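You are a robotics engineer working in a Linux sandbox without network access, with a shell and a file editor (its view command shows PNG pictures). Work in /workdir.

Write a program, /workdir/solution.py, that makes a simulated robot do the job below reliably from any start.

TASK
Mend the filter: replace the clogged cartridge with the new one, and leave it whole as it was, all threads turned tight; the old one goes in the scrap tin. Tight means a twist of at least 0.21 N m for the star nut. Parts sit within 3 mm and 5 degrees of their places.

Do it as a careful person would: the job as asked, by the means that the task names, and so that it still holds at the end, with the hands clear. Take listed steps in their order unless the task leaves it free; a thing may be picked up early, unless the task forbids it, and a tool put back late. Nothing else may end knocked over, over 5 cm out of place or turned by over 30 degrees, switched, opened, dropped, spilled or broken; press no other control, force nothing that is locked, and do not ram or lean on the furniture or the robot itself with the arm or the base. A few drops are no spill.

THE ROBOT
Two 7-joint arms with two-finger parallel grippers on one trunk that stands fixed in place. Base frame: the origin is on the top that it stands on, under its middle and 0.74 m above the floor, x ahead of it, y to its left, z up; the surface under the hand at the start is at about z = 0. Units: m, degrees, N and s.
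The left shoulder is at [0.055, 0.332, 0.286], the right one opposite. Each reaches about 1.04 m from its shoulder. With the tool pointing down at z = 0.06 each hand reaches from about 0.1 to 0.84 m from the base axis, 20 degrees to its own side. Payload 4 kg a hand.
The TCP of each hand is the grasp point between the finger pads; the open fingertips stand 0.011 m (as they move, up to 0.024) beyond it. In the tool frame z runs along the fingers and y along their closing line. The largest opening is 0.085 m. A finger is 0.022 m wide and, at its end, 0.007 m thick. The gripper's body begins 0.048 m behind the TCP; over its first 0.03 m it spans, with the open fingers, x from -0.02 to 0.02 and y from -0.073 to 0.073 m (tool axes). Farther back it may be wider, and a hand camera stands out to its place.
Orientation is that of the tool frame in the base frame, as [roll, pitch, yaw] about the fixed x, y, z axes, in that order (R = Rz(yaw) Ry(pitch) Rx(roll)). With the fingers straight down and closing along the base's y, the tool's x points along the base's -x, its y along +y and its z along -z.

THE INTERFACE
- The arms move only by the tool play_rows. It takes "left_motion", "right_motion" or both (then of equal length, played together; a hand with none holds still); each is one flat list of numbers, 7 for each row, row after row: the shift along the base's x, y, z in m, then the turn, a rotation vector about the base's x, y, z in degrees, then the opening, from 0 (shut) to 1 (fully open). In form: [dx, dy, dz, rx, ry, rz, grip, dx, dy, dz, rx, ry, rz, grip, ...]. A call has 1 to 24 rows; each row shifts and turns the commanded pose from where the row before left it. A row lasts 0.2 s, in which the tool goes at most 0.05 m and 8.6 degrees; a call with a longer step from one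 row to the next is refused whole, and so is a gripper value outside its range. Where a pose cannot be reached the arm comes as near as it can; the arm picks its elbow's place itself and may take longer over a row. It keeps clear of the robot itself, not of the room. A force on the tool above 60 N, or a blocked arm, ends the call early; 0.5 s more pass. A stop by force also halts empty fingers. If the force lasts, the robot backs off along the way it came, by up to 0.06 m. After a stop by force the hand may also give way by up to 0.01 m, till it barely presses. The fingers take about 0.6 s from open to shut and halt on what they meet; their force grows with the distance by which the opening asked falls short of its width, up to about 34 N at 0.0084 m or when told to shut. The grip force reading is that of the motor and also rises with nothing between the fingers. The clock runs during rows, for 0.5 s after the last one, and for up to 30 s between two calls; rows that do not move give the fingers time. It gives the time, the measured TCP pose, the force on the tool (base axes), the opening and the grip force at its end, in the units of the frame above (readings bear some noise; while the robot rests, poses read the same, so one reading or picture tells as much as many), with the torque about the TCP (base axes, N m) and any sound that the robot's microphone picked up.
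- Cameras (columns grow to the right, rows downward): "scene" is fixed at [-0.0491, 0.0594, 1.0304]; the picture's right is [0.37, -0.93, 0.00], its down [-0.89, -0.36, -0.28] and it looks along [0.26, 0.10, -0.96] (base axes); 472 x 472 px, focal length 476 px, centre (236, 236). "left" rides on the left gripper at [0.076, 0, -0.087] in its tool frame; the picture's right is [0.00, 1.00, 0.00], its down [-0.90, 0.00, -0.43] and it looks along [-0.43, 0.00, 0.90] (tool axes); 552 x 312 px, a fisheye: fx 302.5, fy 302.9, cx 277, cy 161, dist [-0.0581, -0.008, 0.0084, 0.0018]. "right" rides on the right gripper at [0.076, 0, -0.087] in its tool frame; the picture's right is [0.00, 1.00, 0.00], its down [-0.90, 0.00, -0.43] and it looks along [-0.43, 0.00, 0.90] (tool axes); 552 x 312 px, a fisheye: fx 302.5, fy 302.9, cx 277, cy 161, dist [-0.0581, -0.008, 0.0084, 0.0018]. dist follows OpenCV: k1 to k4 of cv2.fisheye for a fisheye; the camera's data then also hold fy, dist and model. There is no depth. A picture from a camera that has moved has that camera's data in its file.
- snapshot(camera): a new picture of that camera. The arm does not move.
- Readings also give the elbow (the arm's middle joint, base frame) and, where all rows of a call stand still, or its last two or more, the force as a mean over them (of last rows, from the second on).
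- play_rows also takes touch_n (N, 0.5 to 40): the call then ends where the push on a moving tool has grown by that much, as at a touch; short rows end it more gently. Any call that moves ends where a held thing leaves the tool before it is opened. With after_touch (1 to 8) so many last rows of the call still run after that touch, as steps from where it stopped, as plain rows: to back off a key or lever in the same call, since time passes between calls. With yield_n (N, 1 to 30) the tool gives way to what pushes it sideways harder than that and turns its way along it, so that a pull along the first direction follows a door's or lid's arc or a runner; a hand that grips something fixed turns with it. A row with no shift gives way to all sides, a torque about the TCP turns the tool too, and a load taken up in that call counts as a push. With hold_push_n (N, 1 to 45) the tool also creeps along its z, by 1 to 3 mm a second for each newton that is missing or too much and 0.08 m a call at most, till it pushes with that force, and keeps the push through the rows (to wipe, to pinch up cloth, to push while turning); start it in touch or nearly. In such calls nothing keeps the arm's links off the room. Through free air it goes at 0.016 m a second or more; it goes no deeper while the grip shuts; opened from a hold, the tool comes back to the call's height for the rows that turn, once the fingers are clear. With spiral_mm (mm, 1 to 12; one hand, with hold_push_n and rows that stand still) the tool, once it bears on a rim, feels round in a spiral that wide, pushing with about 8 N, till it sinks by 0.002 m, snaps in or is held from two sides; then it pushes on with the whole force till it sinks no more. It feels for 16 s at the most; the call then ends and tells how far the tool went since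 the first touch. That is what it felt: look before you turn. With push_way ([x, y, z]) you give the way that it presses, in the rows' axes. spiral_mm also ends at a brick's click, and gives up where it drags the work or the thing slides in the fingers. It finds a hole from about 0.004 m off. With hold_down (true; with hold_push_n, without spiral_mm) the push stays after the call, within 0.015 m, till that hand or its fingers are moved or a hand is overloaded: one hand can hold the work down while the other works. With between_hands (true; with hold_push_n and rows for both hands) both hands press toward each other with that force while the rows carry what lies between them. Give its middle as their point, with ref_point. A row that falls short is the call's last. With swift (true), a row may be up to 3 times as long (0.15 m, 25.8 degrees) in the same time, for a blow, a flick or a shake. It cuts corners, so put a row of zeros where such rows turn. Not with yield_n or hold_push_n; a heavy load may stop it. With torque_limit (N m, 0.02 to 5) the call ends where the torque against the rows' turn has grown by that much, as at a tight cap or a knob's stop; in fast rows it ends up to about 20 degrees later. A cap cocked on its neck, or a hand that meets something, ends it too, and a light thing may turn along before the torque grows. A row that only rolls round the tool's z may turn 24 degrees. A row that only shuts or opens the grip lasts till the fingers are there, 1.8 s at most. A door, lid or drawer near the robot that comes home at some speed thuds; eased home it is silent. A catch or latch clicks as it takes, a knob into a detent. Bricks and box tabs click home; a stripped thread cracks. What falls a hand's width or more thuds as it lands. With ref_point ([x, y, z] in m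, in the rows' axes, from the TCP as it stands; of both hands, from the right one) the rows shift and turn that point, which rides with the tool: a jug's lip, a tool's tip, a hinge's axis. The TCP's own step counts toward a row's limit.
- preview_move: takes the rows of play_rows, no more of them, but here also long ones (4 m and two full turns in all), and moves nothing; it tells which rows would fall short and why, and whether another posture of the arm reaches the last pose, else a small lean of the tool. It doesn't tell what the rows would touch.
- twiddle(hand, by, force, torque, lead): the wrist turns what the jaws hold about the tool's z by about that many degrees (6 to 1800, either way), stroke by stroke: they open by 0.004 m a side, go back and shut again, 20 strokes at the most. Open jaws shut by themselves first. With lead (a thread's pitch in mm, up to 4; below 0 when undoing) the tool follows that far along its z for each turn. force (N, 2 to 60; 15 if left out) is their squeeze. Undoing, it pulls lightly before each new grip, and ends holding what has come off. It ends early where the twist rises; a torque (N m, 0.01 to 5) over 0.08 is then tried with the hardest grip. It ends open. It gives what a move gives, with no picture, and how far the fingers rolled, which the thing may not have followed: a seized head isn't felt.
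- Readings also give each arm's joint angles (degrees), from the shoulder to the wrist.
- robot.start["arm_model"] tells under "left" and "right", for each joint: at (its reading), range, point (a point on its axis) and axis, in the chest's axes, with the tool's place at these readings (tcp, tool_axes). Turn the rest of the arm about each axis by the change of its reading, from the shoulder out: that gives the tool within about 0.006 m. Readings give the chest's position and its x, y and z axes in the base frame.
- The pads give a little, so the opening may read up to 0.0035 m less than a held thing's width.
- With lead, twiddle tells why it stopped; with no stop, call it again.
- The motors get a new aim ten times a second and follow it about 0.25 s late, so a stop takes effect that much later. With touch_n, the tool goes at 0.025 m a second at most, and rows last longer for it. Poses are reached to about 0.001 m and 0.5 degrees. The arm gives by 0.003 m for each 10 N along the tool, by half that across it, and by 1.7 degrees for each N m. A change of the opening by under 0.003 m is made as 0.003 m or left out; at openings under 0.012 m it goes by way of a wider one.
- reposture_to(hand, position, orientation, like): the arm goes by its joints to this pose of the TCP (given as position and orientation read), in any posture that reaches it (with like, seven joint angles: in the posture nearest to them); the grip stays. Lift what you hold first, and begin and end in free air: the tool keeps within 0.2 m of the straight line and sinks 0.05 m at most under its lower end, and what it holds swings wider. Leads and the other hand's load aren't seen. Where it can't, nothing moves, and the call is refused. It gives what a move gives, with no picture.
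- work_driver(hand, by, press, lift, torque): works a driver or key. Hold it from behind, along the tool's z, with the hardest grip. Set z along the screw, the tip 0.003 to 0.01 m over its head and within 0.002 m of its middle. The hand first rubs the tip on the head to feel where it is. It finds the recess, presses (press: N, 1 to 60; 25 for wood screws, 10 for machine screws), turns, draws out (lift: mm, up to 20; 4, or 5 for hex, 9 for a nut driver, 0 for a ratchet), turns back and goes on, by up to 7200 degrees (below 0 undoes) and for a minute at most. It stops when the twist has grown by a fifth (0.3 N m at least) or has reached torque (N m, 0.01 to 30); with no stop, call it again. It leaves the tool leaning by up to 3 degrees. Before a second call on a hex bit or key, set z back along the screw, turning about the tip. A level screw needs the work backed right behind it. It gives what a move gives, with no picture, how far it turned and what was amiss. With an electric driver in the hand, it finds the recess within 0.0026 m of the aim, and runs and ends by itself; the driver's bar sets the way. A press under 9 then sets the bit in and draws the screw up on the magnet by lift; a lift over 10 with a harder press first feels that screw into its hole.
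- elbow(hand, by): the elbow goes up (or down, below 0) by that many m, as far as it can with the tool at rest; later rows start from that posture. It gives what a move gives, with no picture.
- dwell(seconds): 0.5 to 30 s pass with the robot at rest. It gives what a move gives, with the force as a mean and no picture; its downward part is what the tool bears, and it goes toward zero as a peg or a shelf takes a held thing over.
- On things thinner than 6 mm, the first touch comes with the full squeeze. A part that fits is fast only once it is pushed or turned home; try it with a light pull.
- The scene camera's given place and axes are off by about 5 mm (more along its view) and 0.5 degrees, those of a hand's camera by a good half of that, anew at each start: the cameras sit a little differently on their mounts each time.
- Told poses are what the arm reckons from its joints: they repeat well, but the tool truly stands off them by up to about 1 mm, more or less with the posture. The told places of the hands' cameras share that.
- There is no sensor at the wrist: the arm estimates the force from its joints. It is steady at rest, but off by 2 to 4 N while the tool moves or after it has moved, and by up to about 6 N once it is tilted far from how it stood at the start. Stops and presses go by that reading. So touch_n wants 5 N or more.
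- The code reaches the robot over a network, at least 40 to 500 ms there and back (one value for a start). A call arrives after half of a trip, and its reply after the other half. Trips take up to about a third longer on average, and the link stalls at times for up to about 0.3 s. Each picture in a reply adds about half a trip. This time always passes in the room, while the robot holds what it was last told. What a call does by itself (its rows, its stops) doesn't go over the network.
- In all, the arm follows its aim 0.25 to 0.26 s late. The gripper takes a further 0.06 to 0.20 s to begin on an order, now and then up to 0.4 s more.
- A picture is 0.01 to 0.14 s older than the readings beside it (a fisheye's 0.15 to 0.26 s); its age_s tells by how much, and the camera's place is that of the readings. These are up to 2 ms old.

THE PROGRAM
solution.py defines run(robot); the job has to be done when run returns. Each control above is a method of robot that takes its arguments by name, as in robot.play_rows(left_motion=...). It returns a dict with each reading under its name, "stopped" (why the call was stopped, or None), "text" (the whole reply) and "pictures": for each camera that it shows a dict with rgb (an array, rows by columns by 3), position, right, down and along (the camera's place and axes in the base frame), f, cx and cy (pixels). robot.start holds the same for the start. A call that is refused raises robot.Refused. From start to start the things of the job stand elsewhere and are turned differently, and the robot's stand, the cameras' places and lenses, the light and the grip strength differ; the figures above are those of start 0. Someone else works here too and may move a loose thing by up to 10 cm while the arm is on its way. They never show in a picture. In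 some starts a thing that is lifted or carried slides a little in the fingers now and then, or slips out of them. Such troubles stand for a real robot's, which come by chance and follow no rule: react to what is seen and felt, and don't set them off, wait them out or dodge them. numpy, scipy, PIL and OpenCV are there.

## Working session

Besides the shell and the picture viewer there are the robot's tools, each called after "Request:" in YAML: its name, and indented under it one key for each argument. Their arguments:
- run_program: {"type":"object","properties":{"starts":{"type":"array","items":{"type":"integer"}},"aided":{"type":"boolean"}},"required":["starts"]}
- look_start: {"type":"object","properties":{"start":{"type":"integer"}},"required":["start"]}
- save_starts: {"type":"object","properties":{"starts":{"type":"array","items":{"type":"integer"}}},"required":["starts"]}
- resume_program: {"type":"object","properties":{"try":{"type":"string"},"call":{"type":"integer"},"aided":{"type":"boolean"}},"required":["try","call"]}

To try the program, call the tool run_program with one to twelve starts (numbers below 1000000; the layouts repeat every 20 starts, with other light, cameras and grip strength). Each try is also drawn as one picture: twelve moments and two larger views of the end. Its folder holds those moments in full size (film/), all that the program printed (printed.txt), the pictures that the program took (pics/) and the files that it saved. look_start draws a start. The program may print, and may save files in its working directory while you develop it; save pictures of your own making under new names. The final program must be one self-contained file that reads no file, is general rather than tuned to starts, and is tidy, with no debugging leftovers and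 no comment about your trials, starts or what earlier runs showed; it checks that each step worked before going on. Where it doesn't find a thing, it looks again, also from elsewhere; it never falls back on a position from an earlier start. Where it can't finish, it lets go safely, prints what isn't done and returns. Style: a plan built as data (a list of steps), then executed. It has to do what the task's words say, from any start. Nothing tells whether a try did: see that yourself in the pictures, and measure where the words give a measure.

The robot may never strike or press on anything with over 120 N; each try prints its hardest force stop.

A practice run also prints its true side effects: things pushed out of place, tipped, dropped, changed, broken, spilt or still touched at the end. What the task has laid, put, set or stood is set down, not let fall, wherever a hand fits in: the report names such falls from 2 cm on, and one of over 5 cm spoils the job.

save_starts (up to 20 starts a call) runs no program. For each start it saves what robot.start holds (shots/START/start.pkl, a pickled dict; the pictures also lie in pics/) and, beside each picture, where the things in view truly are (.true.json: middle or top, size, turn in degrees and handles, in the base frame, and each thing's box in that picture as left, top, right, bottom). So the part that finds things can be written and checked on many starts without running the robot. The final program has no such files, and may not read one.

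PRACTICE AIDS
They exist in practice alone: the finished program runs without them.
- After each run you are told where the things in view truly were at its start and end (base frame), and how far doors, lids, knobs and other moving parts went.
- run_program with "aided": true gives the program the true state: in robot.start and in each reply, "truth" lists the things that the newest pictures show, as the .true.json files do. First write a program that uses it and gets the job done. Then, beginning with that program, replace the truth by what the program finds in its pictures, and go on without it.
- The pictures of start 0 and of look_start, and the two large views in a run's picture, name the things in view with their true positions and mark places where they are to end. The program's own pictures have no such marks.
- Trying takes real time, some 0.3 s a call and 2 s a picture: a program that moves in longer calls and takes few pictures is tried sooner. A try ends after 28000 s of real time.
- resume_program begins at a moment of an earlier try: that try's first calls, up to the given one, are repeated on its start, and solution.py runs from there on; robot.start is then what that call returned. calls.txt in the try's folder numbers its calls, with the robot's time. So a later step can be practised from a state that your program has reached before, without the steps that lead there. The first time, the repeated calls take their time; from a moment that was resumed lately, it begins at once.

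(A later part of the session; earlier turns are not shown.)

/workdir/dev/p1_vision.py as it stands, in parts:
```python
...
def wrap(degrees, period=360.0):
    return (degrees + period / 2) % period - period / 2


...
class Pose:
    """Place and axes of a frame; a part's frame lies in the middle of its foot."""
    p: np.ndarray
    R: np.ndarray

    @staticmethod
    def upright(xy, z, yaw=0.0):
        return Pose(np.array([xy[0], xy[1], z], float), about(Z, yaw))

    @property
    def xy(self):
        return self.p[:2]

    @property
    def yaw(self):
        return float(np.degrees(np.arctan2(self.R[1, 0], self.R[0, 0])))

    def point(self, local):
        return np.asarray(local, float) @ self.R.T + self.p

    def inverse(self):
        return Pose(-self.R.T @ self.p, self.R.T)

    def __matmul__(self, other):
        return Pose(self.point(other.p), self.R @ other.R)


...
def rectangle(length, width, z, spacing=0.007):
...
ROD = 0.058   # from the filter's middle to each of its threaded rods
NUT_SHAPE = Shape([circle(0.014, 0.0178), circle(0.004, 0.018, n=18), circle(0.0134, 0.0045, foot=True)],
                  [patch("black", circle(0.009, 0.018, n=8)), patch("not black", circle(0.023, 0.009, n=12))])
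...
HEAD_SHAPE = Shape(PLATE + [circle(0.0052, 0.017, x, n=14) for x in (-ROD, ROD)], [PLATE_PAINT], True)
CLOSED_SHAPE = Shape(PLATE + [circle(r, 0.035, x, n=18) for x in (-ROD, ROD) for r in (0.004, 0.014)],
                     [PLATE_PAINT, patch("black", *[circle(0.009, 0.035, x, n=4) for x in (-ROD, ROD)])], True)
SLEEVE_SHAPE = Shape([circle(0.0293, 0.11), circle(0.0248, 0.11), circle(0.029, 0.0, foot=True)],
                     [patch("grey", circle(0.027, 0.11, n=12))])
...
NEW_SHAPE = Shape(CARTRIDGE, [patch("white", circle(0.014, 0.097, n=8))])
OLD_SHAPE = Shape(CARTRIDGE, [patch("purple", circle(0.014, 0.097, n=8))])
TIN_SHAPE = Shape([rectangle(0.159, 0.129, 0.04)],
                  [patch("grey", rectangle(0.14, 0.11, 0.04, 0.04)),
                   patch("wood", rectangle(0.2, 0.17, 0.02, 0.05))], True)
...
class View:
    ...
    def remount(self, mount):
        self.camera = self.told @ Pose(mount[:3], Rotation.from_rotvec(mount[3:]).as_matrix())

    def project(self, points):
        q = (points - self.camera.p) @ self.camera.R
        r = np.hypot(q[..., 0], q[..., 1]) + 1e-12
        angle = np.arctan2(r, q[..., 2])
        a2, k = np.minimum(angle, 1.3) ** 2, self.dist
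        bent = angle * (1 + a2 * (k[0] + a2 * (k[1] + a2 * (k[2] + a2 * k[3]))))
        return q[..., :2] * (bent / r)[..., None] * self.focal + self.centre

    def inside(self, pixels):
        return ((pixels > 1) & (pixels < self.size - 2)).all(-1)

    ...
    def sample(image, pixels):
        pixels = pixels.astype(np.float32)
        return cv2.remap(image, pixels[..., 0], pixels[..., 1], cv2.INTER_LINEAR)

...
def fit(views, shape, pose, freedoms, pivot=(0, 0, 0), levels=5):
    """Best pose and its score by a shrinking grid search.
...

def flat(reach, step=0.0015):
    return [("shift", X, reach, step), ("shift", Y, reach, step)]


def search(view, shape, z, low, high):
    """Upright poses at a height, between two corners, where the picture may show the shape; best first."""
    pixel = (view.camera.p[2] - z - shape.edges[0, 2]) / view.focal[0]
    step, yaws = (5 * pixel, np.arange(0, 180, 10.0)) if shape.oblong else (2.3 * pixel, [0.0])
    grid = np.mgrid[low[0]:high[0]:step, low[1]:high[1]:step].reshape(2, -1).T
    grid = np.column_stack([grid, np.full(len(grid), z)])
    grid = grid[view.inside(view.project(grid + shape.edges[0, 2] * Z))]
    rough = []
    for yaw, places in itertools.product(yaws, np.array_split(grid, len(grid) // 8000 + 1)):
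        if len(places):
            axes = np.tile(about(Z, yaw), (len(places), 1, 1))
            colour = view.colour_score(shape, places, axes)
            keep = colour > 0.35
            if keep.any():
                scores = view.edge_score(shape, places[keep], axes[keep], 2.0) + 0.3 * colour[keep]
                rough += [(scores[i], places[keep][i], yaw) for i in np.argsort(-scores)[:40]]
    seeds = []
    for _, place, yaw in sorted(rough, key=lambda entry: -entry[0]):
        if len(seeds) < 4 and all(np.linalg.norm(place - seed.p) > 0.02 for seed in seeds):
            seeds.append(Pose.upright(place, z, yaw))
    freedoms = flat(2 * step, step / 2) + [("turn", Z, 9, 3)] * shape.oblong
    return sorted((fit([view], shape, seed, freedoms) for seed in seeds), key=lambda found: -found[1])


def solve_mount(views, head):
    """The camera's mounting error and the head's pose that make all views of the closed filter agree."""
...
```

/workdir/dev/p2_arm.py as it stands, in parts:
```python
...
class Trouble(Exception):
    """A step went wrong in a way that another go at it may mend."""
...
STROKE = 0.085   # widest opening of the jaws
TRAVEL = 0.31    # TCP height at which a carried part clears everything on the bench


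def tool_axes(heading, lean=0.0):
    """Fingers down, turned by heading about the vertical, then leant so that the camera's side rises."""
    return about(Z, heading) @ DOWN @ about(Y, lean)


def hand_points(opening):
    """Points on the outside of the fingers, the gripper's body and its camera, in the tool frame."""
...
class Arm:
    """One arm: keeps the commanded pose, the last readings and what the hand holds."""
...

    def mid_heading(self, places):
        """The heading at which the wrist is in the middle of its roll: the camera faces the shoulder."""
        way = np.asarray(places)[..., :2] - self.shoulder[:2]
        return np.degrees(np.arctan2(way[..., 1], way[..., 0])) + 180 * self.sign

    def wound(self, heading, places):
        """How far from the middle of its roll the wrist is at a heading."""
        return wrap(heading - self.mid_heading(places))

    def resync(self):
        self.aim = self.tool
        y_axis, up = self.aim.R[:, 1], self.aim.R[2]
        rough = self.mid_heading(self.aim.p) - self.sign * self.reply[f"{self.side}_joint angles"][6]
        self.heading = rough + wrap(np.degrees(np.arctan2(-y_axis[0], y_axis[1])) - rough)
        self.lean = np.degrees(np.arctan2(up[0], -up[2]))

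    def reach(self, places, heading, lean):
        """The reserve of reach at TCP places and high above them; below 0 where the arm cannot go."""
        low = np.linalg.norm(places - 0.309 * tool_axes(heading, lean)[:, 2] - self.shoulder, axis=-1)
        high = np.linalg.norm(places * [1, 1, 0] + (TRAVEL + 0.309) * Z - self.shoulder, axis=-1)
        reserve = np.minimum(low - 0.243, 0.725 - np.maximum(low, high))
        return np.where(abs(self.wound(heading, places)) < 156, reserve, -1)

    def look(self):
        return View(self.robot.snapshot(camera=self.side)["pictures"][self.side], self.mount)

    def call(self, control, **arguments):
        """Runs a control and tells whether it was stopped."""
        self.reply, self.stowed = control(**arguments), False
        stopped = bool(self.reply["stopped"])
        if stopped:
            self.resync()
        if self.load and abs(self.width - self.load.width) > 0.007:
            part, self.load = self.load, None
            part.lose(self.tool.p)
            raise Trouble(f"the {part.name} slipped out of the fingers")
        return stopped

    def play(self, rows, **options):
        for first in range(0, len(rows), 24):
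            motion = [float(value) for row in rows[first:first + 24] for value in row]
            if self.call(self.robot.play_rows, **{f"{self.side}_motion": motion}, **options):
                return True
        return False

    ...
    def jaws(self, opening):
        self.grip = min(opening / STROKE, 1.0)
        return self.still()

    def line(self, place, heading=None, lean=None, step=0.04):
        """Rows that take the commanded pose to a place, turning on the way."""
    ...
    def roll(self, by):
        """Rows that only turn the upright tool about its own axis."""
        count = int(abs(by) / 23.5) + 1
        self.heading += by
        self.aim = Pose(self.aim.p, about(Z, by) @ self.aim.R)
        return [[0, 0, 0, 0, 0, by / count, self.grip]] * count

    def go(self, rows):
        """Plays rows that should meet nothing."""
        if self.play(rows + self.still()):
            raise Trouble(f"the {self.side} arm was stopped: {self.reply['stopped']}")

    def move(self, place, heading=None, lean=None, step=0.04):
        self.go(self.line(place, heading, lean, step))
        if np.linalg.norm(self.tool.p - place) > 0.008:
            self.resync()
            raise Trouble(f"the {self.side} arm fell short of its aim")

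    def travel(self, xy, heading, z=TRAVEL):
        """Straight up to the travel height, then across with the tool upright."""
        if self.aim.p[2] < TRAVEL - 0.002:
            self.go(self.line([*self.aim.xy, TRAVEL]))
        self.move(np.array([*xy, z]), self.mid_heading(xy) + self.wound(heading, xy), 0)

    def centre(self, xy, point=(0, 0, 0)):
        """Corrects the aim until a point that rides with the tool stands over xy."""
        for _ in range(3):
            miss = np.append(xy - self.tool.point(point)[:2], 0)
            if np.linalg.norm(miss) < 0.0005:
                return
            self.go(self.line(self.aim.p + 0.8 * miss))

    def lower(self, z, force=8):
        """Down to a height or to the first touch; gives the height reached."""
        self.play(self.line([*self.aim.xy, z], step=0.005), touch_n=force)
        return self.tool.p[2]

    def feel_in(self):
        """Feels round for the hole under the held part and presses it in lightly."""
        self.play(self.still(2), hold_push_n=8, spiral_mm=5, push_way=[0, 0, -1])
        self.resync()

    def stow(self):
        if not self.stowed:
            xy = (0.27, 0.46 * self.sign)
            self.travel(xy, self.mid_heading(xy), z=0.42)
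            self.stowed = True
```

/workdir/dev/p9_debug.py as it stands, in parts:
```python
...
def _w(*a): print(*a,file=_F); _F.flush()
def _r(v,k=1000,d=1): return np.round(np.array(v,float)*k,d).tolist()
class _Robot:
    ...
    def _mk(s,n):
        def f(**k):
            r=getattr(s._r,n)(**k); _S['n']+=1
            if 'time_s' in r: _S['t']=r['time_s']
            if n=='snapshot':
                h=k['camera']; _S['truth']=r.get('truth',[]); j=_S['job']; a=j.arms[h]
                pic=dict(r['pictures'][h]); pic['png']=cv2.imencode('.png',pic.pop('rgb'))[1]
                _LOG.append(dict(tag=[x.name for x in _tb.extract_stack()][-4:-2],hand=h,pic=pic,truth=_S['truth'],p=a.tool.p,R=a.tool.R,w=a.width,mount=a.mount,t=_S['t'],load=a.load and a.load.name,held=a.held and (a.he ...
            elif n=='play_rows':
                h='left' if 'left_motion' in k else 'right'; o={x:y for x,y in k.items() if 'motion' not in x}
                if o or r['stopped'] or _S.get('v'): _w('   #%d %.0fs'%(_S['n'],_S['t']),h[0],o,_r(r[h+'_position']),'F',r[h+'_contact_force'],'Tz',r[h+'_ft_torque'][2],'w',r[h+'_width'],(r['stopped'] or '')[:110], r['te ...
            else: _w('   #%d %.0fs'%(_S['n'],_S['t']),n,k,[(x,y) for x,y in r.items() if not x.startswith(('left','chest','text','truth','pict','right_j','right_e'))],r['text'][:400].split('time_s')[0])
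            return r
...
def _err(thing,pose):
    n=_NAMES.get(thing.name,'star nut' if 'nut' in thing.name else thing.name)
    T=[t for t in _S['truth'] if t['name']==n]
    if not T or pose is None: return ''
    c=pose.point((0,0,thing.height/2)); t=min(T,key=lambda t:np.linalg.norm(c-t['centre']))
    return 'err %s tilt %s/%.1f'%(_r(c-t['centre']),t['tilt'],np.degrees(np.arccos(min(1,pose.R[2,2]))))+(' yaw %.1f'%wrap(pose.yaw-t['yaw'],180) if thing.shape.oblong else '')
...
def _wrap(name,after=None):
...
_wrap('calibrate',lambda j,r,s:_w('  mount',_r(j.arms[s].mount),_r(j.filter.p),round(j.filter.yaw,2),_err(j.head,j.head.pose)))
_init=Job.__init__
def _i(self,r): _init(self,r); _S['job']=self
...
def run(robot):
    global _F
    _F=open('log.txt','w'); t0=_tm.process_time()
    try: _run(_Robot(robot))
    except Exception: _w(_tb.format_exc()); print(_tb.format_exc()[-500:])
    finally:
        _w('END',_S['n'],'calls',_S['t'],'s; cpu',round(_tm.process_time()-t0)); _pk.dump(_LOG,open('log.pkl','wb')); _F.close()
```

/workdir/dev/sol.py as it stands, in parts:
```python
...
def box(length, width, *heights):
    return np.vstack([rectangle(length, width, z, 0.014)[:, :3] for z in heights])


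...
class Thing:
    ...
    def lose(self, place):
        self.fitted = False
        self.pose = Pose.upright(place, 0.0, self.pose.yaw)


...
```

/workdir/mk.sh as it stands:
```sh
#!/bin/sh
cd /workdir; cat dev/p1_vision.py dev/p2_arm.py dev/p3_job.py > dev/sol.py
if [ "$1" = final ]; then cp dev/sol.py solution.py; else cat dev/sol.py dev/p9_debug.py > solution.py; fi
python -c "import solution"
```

```bash
cd /workdir/dev && cp p2_arm.py old_p2.py && cp p3_job.py old_p3.py && sed -i 's/rectangle(0.159, 0.129, 0.04)/rectangle(0.1565, 0.1265, 0.04)/' p1_vision.py && python - <<'E'
s=open('p2_arm.py').read()
def rep(a,b):
    global s
    assert s.count(a)==1,a
    s=s.replace(a,b)
rep('''TRAVEL = 0.31    # TCP height at which a carried part clears everything on the bench
''','''TRAVEL = 0.31    # TCP height at which a carried part clears everything on the bench
HIGH = 0.42      # TCP height for a wide view, and for a hand that waits
''')
rep('''    def mid_heading(self, places):
        """The heading at which the wrist is in the middle of its roll: the camera faces the shoulder."""
        way = np.asarray(places)[..., :2] - self.shoulder[:2]
        return np.degrees(np.arctan2(way[..., 1], way[..., 0])) + 180 * self.sign
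''','''    @property
    def joints(self):
        return self.reply[f"{self.side}_joint angles"]

    def bearing(self, places):
        way = np.asarray(places)[..., :2] - self.shoulder[:2]
        return np.degrees(np.arctan2(way[..., 1], way[..., 0]))

    def mid_heading(self, places):
        """The heading at which the wrist is in the middle of its roll: the camera faces the shoulder."""
        return self.bearing(places) + 180 * self.sign
''')
rep('''self.sign * self.reply[f"{self.side}_joint angles"][6]''','''self.sign * self.joints[6]''')
rep('''        self.reply, self.stowed = control(**arguments), False
        stopped''','''        try:
            self.reply, self.stowed = control(**arguments), False
        except self.robot.Refused as refusal:
            self.resync()
            raise Trouble(f"the {self.side} arm refused a move: {refusal}") from refusal
        stopped''')
rep('''            part.lose(self.tool.p)
''','''            part.pose, part.lost = Pose.upright(self.tool.xy, 0.0, (self.tool @ self.held).yaw), True
''')
rep('''        if self.aim.p[2] < TRAVEL - 0.002:
            self.go(self.line([*self.aim.xy, TRAVEL]))
        self.move(''','''        if self.aim.p[2] < TRAVEL - 0.002:
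            self.go(self.line([*self.aim.xy, TRAVEL]))
        if abs(self.joints[0]) > 120 or abs(self.joints[2]) > 145:
            self.untangle()
        self.move(''')
rep('''    def centre(self''','''    def untangle(self):
        """Much rolling winds the shoulder's joints up against their stops; this gives them their play back."""
        place = np.array([*self.aim.xy, TRAVEL + 0.05])
        self.go(self.line(place, self.mid_heading(place), 0))
        self.call(self.robot.reposture_to, hand=self.side, position=place.tolist(),
                  orientation=Rotation.from_matrix(self.aim.R).as_euler("xyz", degrees=True).tolist(),
                  like=[-self.sign * float(self.bearing(place)), 5, 0, 100, 0, 75, 0])
        self.resync()

    def centre(self''')
rep("self.mid_heading(xy), z=0.42)","self.mid_heading(xy), HIGH)")
open('p2_arm.py','w').write(s)
E
cat > p3_job.py <<'E'


# ---------------------------------------------------------------- things

def block(length, width, height):
    """Points that fill a box."""
    spans = [np.linspace(low, high, int((high - low) / 0.009) + 2)
             for low, high in ((-length / 2, length / 2), (-width / 2, width / 2), (0, height))]
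    return np.array(list(itertools.product(*spans)))


def post(radius, height, x=0.0):
    """Points that fill an upright cylinder."""
    points = block(2 * radius, 2 * radius, height)
    points[:, :2] *= radius / np.maximum(np.linalg.norm(points[:, :2], axis=1, keepdims=True), radius)
    return points + x * X


def walls(length, width, height):
    return np.vstack([rectangle(length, width, z, 0.01)[:, :3] for z in np.arange(height, 0, -0.02)])


@dataclass(eq=False)
class Thing:
    """Something loose. Heights are those of its foot, unless they are sizes of the thing itself."""
    name: str
    shape: Shape
    hull: np.ndarray
    height: float
    width: float = 0.0     # between the jaws
    opening: float = 0.0   # of the jaws as they come down round it
    hold: float = 0.0      # of the TCP above its foot
    seat: float = 0.0      # in the filter
    thread: float = 0.0    # how far it is screwed down to its seat
    entry: float = 0.0     # where it first meets the filter on its way down
    along: float = 0.0     # of its seat from the filter's middle
    fitted: bool = False
    lost: bool = False
    pose: Pose = None


PITCH = 0.00125    # of the rods' thread
SWEEP = 300        # degrees that the wrist turns a nut in one stroke
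TIGHT = 0.3        # N m
TIN_FLOOR = 0.004
BENCH = np.array([[0.14, -0.52], [0.58, 0.52]])
BASE_HULL = np.vstack([block(0.19, 0.14, 0.02), block(0.15, 0.075, 0.032),
                       post(0.004, 0.168, -ROD), post(0.004, 0.168, ROD)])
TRUNK_HULL = walls(0.2, 0.1, 0.5)
SEEN = 0.55        # least score of a fit that counts as the thing itself

HEADINGS = np.arange(0, 360, 30.0)
SURVEY = [("left", (0.33, 0.28), 270), ("left", (0.24, 0.14), 0),
          ("right", (0.33, -0.28), -270), ("right", (0.24, -0.14), 0)]
SECOND_LOOKS = [("right", (0.4, -0.15), 180), ("right", (0.33, -0.05), -90), ("right", (0.33, -0.25), 90),
                ("left", (0.4, 0.15), 180), ("left", (0.33, 0.05), 90), ("left", (0.33, 0.25), 90)]


def star_nut(side, along):
    return Thing(f"{side} star nut", NUT_SHAPE, post(0.015, 0.018), 0.018, width=0.0295, opening=0.05,
                 hold=0.028, seat=0.154, thread=0.007, entry=0.168, along=along, fitted=True)


def cartridge(name, shape, fitted):
    return Thing(name, shape, post(0.02, 0.097), 0.097, width=0.0395, opening=0.07,
                 hold=0.102, seat=0.038, entry=0.051, fitted=fitted)


class Job:
    def __init__(self, robot):
        self.robot = robot
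        self.arms = {side: Arm(robot, side) for side in ("right", "left")}
        self.nuts = [star_nut("right", -ROD), star_nut("left", ROD)]
        self.head = Thing("head", HEAD_SHAPE, np.vstack([block(0.144, 0.062, 0.017), post(0.012, 0.037)]), 0.037,
                          width=0.062, opening=STROKE, hold=0.026, seat=0.137, entry=0.164, fitted=True)
        self.sleeve = Thing("sleeve", SLEEVE_SHAPE, post(0.029, 0.11), 0.11, width=0.058, opening=STROKE,
                            hold=0.108, seat=0.032, entry=0.135, fitted=True)
        self.old = cartridge("clogged cartridge", OLD_SHAPE, True)
        self.new = cartridge("new cartridge", NEW_SHAPE, False)
        self.tin = Thing("scrap tin", TIN_SHAPE, walls(0.16, 0.13, 0.04), 0.04)
        self.things = [*self.nuts, self.head, self.sleeve, self.old, self.new, self.tin]
        self.filter = None     # frame of the filter's base, x along its rods
        self.views = []        # (arm, view) of the survey
        self.bad_spots = []    # where setting a part down met something
        self.cells = np.mgrid[0:100, 0:160, 0:1][..., 0].transpose(1, 2, 0) * 0.008 + [0.0, -0.64, 0.0]
        self.wood = np.zeros(self.cells.shape[:2], np.float32)   # how surely each cell is bare bench

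    def use(self, side):
        """The arm of that side, with the other one out of its way."""
        for arm in self.arms.values():
            if arm.side != side:
                arm.stow()
        return self.arms[side]

    def seat_of(self, part, above=0.0):
        return self.filter @ Pose.upright((part.along, 0), part.seat + above)

    # ------------------------------------------------------------ finding

    def look_from(self, side, xy, heading):
        arm = self.use(side)
        arm.travel(xy, heading, HIGH)
        return arm, arm.look()

    def find_filter(self):
        self.views, found = [], []
        for station in SURVEY + SECOND_LOOKS:
            self.views.append(self.look_from(*station))
            found += search(self.views[-1][1], CLOSED_SHAPE, self.head.seat, *BENCH)
            pose, score = best_of(found)
            if len(self.views) >= len(SURVEY) and score > SEEN:
                self.filter = Pose.upright(pose.xy, 0.0, 90 + wrap(pose.yaw - 90, 180))
                return
        raise Trouble("the filter is nowhere to be seen")

    def calibrate(self, side):
        """Finds how the hand's camera really sits, and the filter's exact place, from all round the filter."""
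        arm, views = self.use(side), []
        for turn, along, z in ((0, 0, 0.3), (0, -ROD, 0.225), (90, 0, 0.225), (180, ROD, 0.225), (270, 0, 0.225),
                               (180, 0, 0.3)):
            place = self.filter.point((along, 0, z))
            arm.move(place, arm.mid_heading(place) + arm.wound(arm.sign * turn, place), 0)
            views.append(arm.look())
            self.note_wood(views[-1])
        mount, head, score = solve_mount(views, self.seat_of(self.head))
        if score < SEEN:
            self.find_filter()
            raise Trouble("the close views do not show the filter")
        arm.mount, self.filter = mount, Pose.upright(head.xy, 0.0, head.yaw)
        for part in self.things:
            if part.fitted:
                part.pose = self.seat_of(part)

    def find_loose_things(self):
        for arm, view in self.views:
            view.remount(arm.mount)
            self.note_wood(view)
        for thing in (self.tin, self.new):
            pose, score = best_of([match for _, view in self.views for match in self.matches(thing, view, *BENCH)])
            if score > SEEN:
                thing.pose = pose
            else:
                self.hunt(thing)
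        for frame, hull in [(self.filter, BASE_HULL)] + [(t.pose, t.hull) for t in (self.tin, self.new)]:
            local = frame.inverse().point(self.cells)[..., :2]
            self.wood[(abs(local) < abs(hull[:, :2]).max(0) + 0.012).all(-1)] = 1

    def matches(self, thing, view, low, high):
        """Where on the bench the picture shows a thing; no drawing and nothing else known may pass for it."""
        known = cKDTree(self.solids(thing))

        def believable(pose):
            sightline = np.linspace(pose.point((0, 0, thing.height)), view.camera.p, 80)
            cell = np.argmin(np.linalg.norm(self.cells - pose.p, axis=2))
            return known.query(sightline)[0].min() > 0.008 and (thing.pose is None or self.wood.flat[cell] > 0.5)

        return [(pose, score) for pose, score in search(view, thing.shape, 0.0, low, high) if believable(pose)]

    def sight(self, thing, view, reach=0.15):
        """Updates where a thing stands, if the picture shows it where it was or on the bench nearby."""
        last, swings = thing.pose, thing.shape.oblong and not thing.fitted
        found = [fit([view], thing.shape, last, flat(0.006) + [("turn", Z, 4, 2)] * swings)]
        if not thing.fitted:
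            low, high = np.clip([last.xy - reach, last.xy + reach], *BENCH)
            found += [(pose, score - 0.05) for pose, score in self.matches(thing, view, low, high)]
        pose, score = best_of(found)
        if score > SEEN:
            thing.pose = Pose.upright(pose.xy, pose.p[2], last.yaw + wrap(pose.yaw - last.yaw, 180) * swings)
        return score > SEEN

    def hunt(self, thing):
        """Looks for a thing all over the bench, and on its seat if it fell there, from one station after another."""
        stations, seats = SURVEY[::-1] + SECOND_LOOKS, []
        if thing.lost:
            side = "right" if thing.pose.p[1] < 0.15 else "left"
            stations = [(side, thing.pose.xy, heading) for heading in (180, 90, 270)] + stations
            if np.linalg.norm(thing.pose.xy - self.seat_of(thing).xy) < 0.03:
                seats = [self.seat_of(thing, above) for above in (thing.thread, thing.entry - thing.seat)]
        for station in stations:
            _, view = self.look_from(*station)
            pose, score = best_of([fit([view], thing.shape, seat, flat(0.006)) for seat in seats]
                                  + self.matches(thing, view, *BENCH))
            if score > SEEN + 0.05:
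                thing.pose, thing.fitted, thing.lost = pose, pose.p[2] > 0.02, False
                return
        raise Trouble(f"the {thing.name} is nowhere to be seen")

    # ------------------------------------------------------------ room to move

    def note_wood(self, view):
        pixels = view.project(self.cells)
        self.wood = np.maximum(self.wood, view.sample(view.colours["wood"], pixels) * view.inside(pixels))

    def solids(self, leave_out):
        return np.vstack([TRUNK_HULL, self.filter.point(BASE_HULL)]
                         + [thing.pose.point(thing.hull) for thing in self.things
                            if thing is not leave_out and thing.pose is not None])

    def obstacles(self, leave_out):
        """All known things, and whatever hides the bench, which is taken to rise steeply from its outline."""
        hidden = cv2.morphologyEx(np.uint8(self.wood < 0.5), cv2.MORPH_OPEN, np.ones((3, 3), np.uint8))
        heights = np.minimum(0.022 * cv2.distanceTransform(hidden, cv2.DIST_L2, 5), 0.27)
        return cKDTree(np.vstack([(self.cells + heights[..., None] * Z)[hidden > 0], self.solids(leave_out)]))

    @staticmethod
    def room(arm, obstacles, places, heading, lean, points):
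        """For each place of the TCP, the smaller of its gap to other things and its reserve of reach."""
        gaps, _ = obstacles.query(places[:, None] + points @ tool_axes(heading, lean).T, distance_upper_bound=0.05)
        return np.minimum(gaps.min(1), np.minimum(1.5 * arm.reach(places, heading, lean), 0.05))

    @staticmethod
    def grasp_place(part, axes):
        """Where the TCP stands for the pads to meet the part at the same spot whatever the lean."""
        return part.pose.p + (part.hold - 0.012) * Z - 0.012 * axes[:, 2]

    def choose_grasp(self, part, goal):
        """The arm, heading and lean with the most room at the part that can also bring it to the goal."""
        obstacles, options = self.obstacles(part), []
        headings = HEADINGS
        if part.fitted or part is self.head:
            headings = (self.filter if part.fitted else part.pose).yaw + np.array([0, 180])
        for arm, lean, heading in itertools.product(self.arms.values(), (0, -15), headings):
            place = self.grasp_place(part, tool_axes(heading, lean))
            if part.fitted:
                room = arm.reach(place, heading, lean)
            else:
                room = self.room(arm, obstacles, place[None], heading, lean, hand_points(part.opening))[0]
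            room = min(room, max(1.5 * arm.reach(goal + part.hold * Z, turned, lean) for turned in HEADINGS))
            bother = 0.012 * bool(lean) + 0.004 * (arm.side == "left") + 2e-5 * abs(arm.wound(heading, place))
            options.append((min(room, 0.035) - bother, room, arm.side, heading, lean))
        _, room, side, heading, lean = max(options)
        if room < 0.004:
            raise Trouble(f"there is no room for a hand at the {part.name}")
        return self.use(side), heading, lean

    def choose_release(self, arm, spots, cost):
        """The spot and heading with the most room for the held part and the opening hand."""
        part, lean = arm.load, self.upright_lean(arm)
        obstacles, options = self.obstacles(part), []
        points = np.vstack([hand_points(part.opening), arm.held.point(part.shape.edges[::2, :3])])
        cost = cost + sum(np.linalg.norm(spots - bad, axis=1) < 0.03 for bad in self.bad_spots)
        for heading in HEADINGS:
            places = spots - tool_axes(heading, lean) @ arm.held.p
            room = self.room(arm, obstacles, places, heading, lean, points)
            merit = room - cost - 2e-5 * abs(arm.wound(heading, places))
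            best = np.argmax(merit)
            options.append((merit[best], room[best], best, heading))
        _, room, best, heading = max(options)
        if room < 0.006:
            raise Trouble(f"there is no room to set the {part.name} down")
        return spots[best], heading

    # ------------------------------------------------------------ taking and holding

    def approach(self, part, goal):
        """Brings an open hand just above the part, following it if it has been moved."""
        for _ in range(6):
            if part.lost:
                self.hunt(part)
            arm, heading, lean = self.choose_grasp(part, goal)
            expected = part.pose
            arm.travel(expected.xy, heading)
            arm.go(arm.jaws(part.opening))
            for z in (TRAVEL, expected.p[2] + part.hold + 0.05):
                arm.move(np.array([*part.pose.xy, z]))
                if not self.sight(part, arm.look()):
                    part.lost = z == TRAVEL
                    break
                if np.linalg.norm(part.pose.xy - expected.xy) > 0.012:
                    break
            else:
                heading = arm.heading + wrap(part.pose.yaw - heading, 180) * (part is self.head)
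                place = self.grasp_place(part, tool_axes(heading, lean))
                arm.move(place + 0.035 * Z, heading, lean)
                arm.centre(place[:2])
                return arm, place
        raise Trouble(f"the {part.name} could not be approached")

    def take(self, part, goal):
        """Picks a part up from wherever it is and lifts it clear."""
        arm, place = self.approach(part, goal)
        if arm.lower(place[2], 10) > place[2] + 0.003:
            raise Trouble(f"the fingers met something at the {part.name}")
        pose, score = fit([arm.look()], part.shape, part.pose, flat(0.006))
        if score < SEEN - 0.1:
            raise Trouble(f"the {part.name} is no longer between the fingers")
        if part.fitted and part.thread:
            self.unscrew(arm, part)
            pose = Pose(arm.tool.p - part.hold * Z, pose.R)
        else:
            arm.go(arm.jaws(0))
        if abs(arm.width - part.width) > 0.004:
            raise Trouble(f"the fingers did not close on the {part.name}")
        arm.load, arm.held, part.fitted = part, arm.tool.inverse() @ pose, False
        arm.held.p[1] = 0
        arm.go(arm.rise(0.02, 0.007) + arm.line([*arm.aim.xy, TRAVEL], step=0.03))
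        self.check_hold(arm)
        return arm

    @staticmethod
    def upright_lean(arm):
        up = arm.held.R[:, 2]
        return float(np.degrees(np.arctan2(up[0], -up[2])))

    def check_hold(self, arm):
        """Measures how the part sits between the fingers; it may have slid or tipped about their pads."""
        view, part, tool = arm.look(), arm.load, arm.tool
        x, y, _ = tool.R.T
        top = (0, 0, part.height)
        near = fit([view], part.shape, tool @ arm.held, [("shift", x, 0.004, 0.001), ("shift", y, 0.002, 0.001)])
        ray = near[0].point(top) - view.camera.p
        slide = [("shift", x, 0.021, 0.0015), ("shift", ray / np.linalg.norm(ray), 0.02, 0.004)]
        slid = fit([view], part.shape, near[0], slide)
        tipped = fit([view], part.shape, near[0], slide + [("turn", y, 21, 3)], top)
        pose, score = best_of([near, (slid[0], slid[1] - 0.04), (tipped[0], tipped[1] - 0.09)])
        if score > SEEN - 0.15:
            arm.held = tool.inverse() @ pose
        return view

    def carry(self, arm, spot, heading):
        """Brings the held part high over a spot and gives the picture from there."""
        arm.travel(spot[:2], heading)
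        return self.check_hold(arm)

    def hover(self, arm, spot, z):
        """Brings the held part upright over a spot, with its foot at a height."""
        lean = self.upright_lean(arm)
        place = np.array([*spot[:2], z]) - tool_axes(arm.heading, lean) @ arm.held.p
        arm.go(arm.line([*place[:2], arm.aim.p[2]], lean=lean))
        arm.move(place, step=0.025)

    def land(self, arm, z):
        """Lowers the held part's foot towards a height; gives by how much it stays above it."""
        arm.lower(arm.aim.p[2] - (arm.tool.point(arm.held.p)[2] - z) - 0.005)
        return arm.tool.point(arm.held.p)[2] - z

    def let_go(self, arm):
        part, arm.load = arm.load, None
        part.pose = arm.tool @ arm.held
        arm.go(arm.jaws(part.width + 0.012) + arm.jaws(part.opening))

    # ------------------------------------------------------------ putting

    def spots_in_tin(self):
        spots = self.tin.pose.point(np.mgrid[-0.04:0.041:0.01, -0.02:0.021:0.01, 0:1].reshape(3, -1).T)
        spots[:, 2] = TIN_FLOOR
        return spots, 0.05 * np.linalg.norm(spots - self.tin.pose.p, axis=1)

    def spots_on_bench(self):
        """Spots and what each costs: near the filter is good, near a shoulder is not."""
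        spots = np.mgrid[0.22:0.5:0.025, -0.42:0.42:0.025, 0:1].reshape(3, -1).T
        spots = spots[np.linalg.norm(spots - self.tin.pose.p, axis=1) > 0.1]
        shoulder = np.min([np.linalg.norm(spots[:, :2] - arm.shoulder[:2], axis=1) for arm in self.arms.values()], 0)
        return spots, 0.03 * np.linalg.norm(spots - self.filter.p, axis=1) + 0.2 * np.maximum(0.34 - shoulder, 0)

    def set_down(self, arm, into_tin=False):
        """Stands the held part on a free spot of the bench, or in the tin."""
        part = arm.load
        others = [self.tin] if into_tin else [t for t in self.things if not t.fitted and t is not part]
        for _ in range(5):
            spot, heading = self.choose_release(arm, *(self.spots_in_tin() if into_tin else self.spots_on_bench()))
            view, before = self.carry(arm, spot, heading), [thing.pose.xy for thing in others]
            seen = [self.sight(thing, view) for thing in others]
            if into_tin and not seen[0]:
                self.hunt(self.tin)
            elif all(np.linalg.norm(thing.pose.xy - xy) < 0.012 for thing, xy in zip(others, before)):
                self.hover(arm, spot, spot[2] + 0.02)
                if self.land(arm, spot[2] - 0.005) < 0.013:
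                    break
                self.bad_spots.append(spot)
        else:
            raise Trouble(f"the {part.name} could not be set down")
        self.let_go(arm)
        part.pose = Pose.upright(part.pose.xy, spot[2], part.pose.yaw)
        arm.go(arm.rise(0.04, 0.015) + arm.line([*arm.aim.xy, TRAVEL]))
        if not self.sight(part, arm.look()):
            raise Trouble(f"the {part.name} does not stand where it was put")

    def insert(self, arm):
        """Lowers the held part onto its seat; a nut comes to rest where its thread begins."""
        part = arm.load
        rest = self.seat_of(part, part.thread)
        heading = self.filter.yaw + 180 * (arm.side == "right")
        if part is self.head:
            heading = arm.heading + rest.yaw - (arm.tool @ arm.held).yaw
        for _ in range(3):
            self.carry(arm, rest.p, heading)
            self.hover(arm, rest.p, part.entry + 0.012)
            arm.centre(rest.xy, arm.held.p)
            for _ in range(3):
                if self.land(arm, rest.p[2]) < 0.003:
                    self.let_go(arm)
                    part.fitted, part.pose = True, rest
                    return
                arm.feel_in()
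        raise Trouble(f"the {part.name} does not go onto its seat")

    # ------------------------------------------------------------ threads

    def unscrew(self, arm, nut):
        """Turns a nut stroke by stroke under a light pull, until it follows the hand."""
        first, rise = arm.mid_heading(nut.pose.p) - SWEEP / 2 - 8 * arm.sign, PITCH * SWEEP / 360
        for _ in range(16):
            place = nut.pose.p + nut.hold * Z
            arm.go(arm.jaws(0.043) + arm.roll(first - arm.heading) + arm.line(place))
            arm.go(arm.jaws(0) + arm.rise(0.0025) + arm.roll(SWEEP) + arm.rise(0.0045))
            if arm.tool.p[2] > place[2] + 0.0045:
                return
            nut.pose = self.seat_of(nut, min(nut.pose.p[2] - nut.seat + rise, nut.thread))
            arm.go(arm.rise(rise - 0.007))
        raise Trouble(f"the {nut.name} does not come off")

    def run_down(self, arm, nut):
        """Turns a nut most of the way down its thread under a light push."""
        first, drop = arm.mid_heading(nut.pose.p) + SWEEP / 2 - 8 * arm.sign, PITCH * SWEEP / 360
        arm.go(arm.line(arm.aim.p + 0.003 * Z, lean=0))
        while nut.pose.p[2] - drop > nut.seat:
            arm.go(arm.jaws(0.043) + arm.roll(first - arm.heading) + arm.line(nut.pose.p + nut.hold * Z))
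            if arm.play(arm.jaws(0) + arm.rise(-0.002) + arm.roll(-SWEEP), torque_limit=0.45):
                break
            nut.pose = Pose(nut.pose.p - drop * Z, nut.pose.R)
        arm.go(arm.jaws(0.043))

    def tighten(self, nut):
        """Turns a nut until it takes the torque; one that jams or spins above the head is fitted anew."""
        arm, seat = self.use("right"), self.seat_of(nut)
        place = seat.p + (nut.hold + 0.001) * Z
        arm.travel(place[:2], arm.mid_heading(place) + 20)
        arm.go(arm.jaws(0.043))
        arm.move(place + 0.03 * Z)
        arm.lower(place[2], 10)
        for _ in range(4):
            stopped = arm.call(self.robot.twiddle, hand=arm.side, by=720, force=20, torque=TIGHT, lead=PITCH * 1000)
            tight = stopped and "torque asked" in arm.reply["stopped"]
            arm.resync()
            if tight:
                break
        arm.go(arm.jaws(0.05))
        nut.pose, score = fit([arm.look()], nut.shape, self.seat_of(nut, 0.003), [("shift", Z, 0.008, 0.001)])
        arm.go(arm.rise(0.04))
        if not tight or score < SEEN - 0.1 or nut.pose.p[2] > nut.seat + 0.0035:
            self.fit_part(nut)
            raise Trouble(f"the {nut.name} did not come tight on the head")

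    # ------------------------------------------------------------ steps

    def set_aside(self, part):
        self.set_down(self.take(part, self.seat_of(part).p))

    def scrap(self, part):
        self.set_down(self.take(part, self.tin.pose.p), into_tin=True)

    def fit_part(self, part):
        arm = self.take(part, self.seat_of(part).p)
        self.insert(arm)
        if part.thread:
            self.run_down(arm, part)
        arm.go(arm.rise(0.04, 0.015))

    def free_hands(self):
        """After trouble: sets down what a hand still holds, opens it and lifts it clear."""
        for arm in self.arms.values():
            if arm.load:
                self.set_down(arm)
            elif arm.aim.p[2] < TRAVEL - 0.002:
                arm.go(arm.jaws(max(arm.width + 0.012, 0.043)) + arm.line([*arm.aim.xy, TRAVEL], step=0.025))

    def clear_hands(self):
        for arm in self.arms.values():
            arm.stow()

    def plan(self):
        stack = [*self.nuts, self.head, self.sleeve]
        return [
            ("find the filter", self.find_filter),
            ("true the left camera", self.calibrate, "left"),
            ("true the right camera", self.calibrate, "right"),
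            ("find the tin and the new cartridge", self.find_loose_things),
            *[(f"take the {part.name} off", self.set_aside, part) for part in stack],
            ("put the clogged cartridge in the scrap tin", self.scrap, self.old),
            *[(f"fit the {part.name}", self.fit_part, part) for part in [self.new, *stack[::-1]]],
            *[(f"tighten the {nut.name}", self.tighten, nut) for nut in self.nuts * 2],
            ("take the hands clear", self.clear_hands),
        ]


def run(robot):
    job = Job(robot)
    steps = job.plan()
    for index, (title, action, *arguments) in enumerate(steps):
        for attempt in range(4):
            try:
                if attempt:
                    job.free_hands()
                action(*arguments)
                break
            except Trouble as trouble:
                print(f"{title}: {trouble}")
        else:
            print("Not done:", "; ".join(step[0] for step in steps[index:])[:60])
            return
    print("The filter is mended.")
E
python - <<'E'
s=open('p1_vision.py').read()
s=s.replace('''def flat(reach''','''def best_of(found):
    return max(found, key=lambda match: match[1], default=(None, 0.0))


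def flat(reach''').replace('''    """Upright poses at a height, between two corners, where the picture may show the shape; best first."""''','''    """Upright poses at a height, between two corners, where the picture may show the shape, with their scores."""''').replace("    return sorted((fit([view], shape, seed, freedoms) for seed in seeds), key=lambda found: -found[1])","    return [fit([view], shape, seed, freedoms) for seed in seeds]").replace("len(seeds) < 4","len(seeds) < 6")
open('p1_vision.py','w').write(s)
s=open('p9_debug.py').read()
s=s.replace("""            if 'time_s' in r: _S['t']=r['time_s']
""","""            if 'time_s' in r: _S['t']=r['time_s']
            if 'left_elbow' in r:
                _S['ey']=max(_S.get('ey',0),r['left_elbow'][1]); _S['ez']=min(_S.get('ez',1),r['left_elbow'][2],r['right_elbow'][2]); _S['q1']=max(_S.get('q1',0),abs(r['right_joint angles'][0]),abs(r['left_joint angles'][0]))
            for x in r:
                if 'sound' in x and r[x]: _w('   SOUND #%d'%_S['n'],r[x])
""")
s=s.replace("""[(x,y) for x,y in r.items() if not x.startswith(('left','chest','text','truth','pict','right_j','right_e'))],r['text'][:400].split('time_s')[0])""","""r.get('stopped'),r.get('fingers rolled'),r.get('strokes'),_r(r[k['hand']+'_position']),_r(r[k['hand']+'_joint angles'],1,0))""").replace("_w('   #%d %.0fs'%(_S['n'],_S['t']),n,k,","_w('   #%d %.0fs'%(_S['n'],_S['t']),n,")
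s=s.replace("_w('END',_S['n'],'calls',_S['t'],'s; cpu',round(_tm.process_time()-t0))","_w('END',_S['n'],'calls',_S['t'],'s; cpu',round(_tm.process_time()-t0),'elbow y,z',_S.get('ey'),_S.get('ez'),'q1',_S.get('q1'))")
s=s.replace("_init=Job.__init__","""_wrap('hunt',lambda j,r,t:_w('  hunted',t.name,t.fitted,_r(t.pose.p,d=0),_err(t,t.pose)))
_wrap('tighten',lambda j,r,t:_w('  nut',_S['sc'],_r(t.pose.p),_err(t,t.pose)))
_wrap('find_loose_things',lambda j,r:_w('  loose',_r(j.tin.pose.p,d=0),_r(j.new.pose.p,d=0)))
_init=Job.__init__""")
open('p9_debug.py','w').write(s)
E
cd ..; ./mk.sh
```

```text
(no output)
```

```bash
cd /workdir && sed -i 's/for above in (thing.thread, thing.entry - thing.seat)\]/for above in (0, thing.thread, thing.entry - thing.seat)]/' dev/p3_job.py && ./mk.sh
```

```text
(no output)
```

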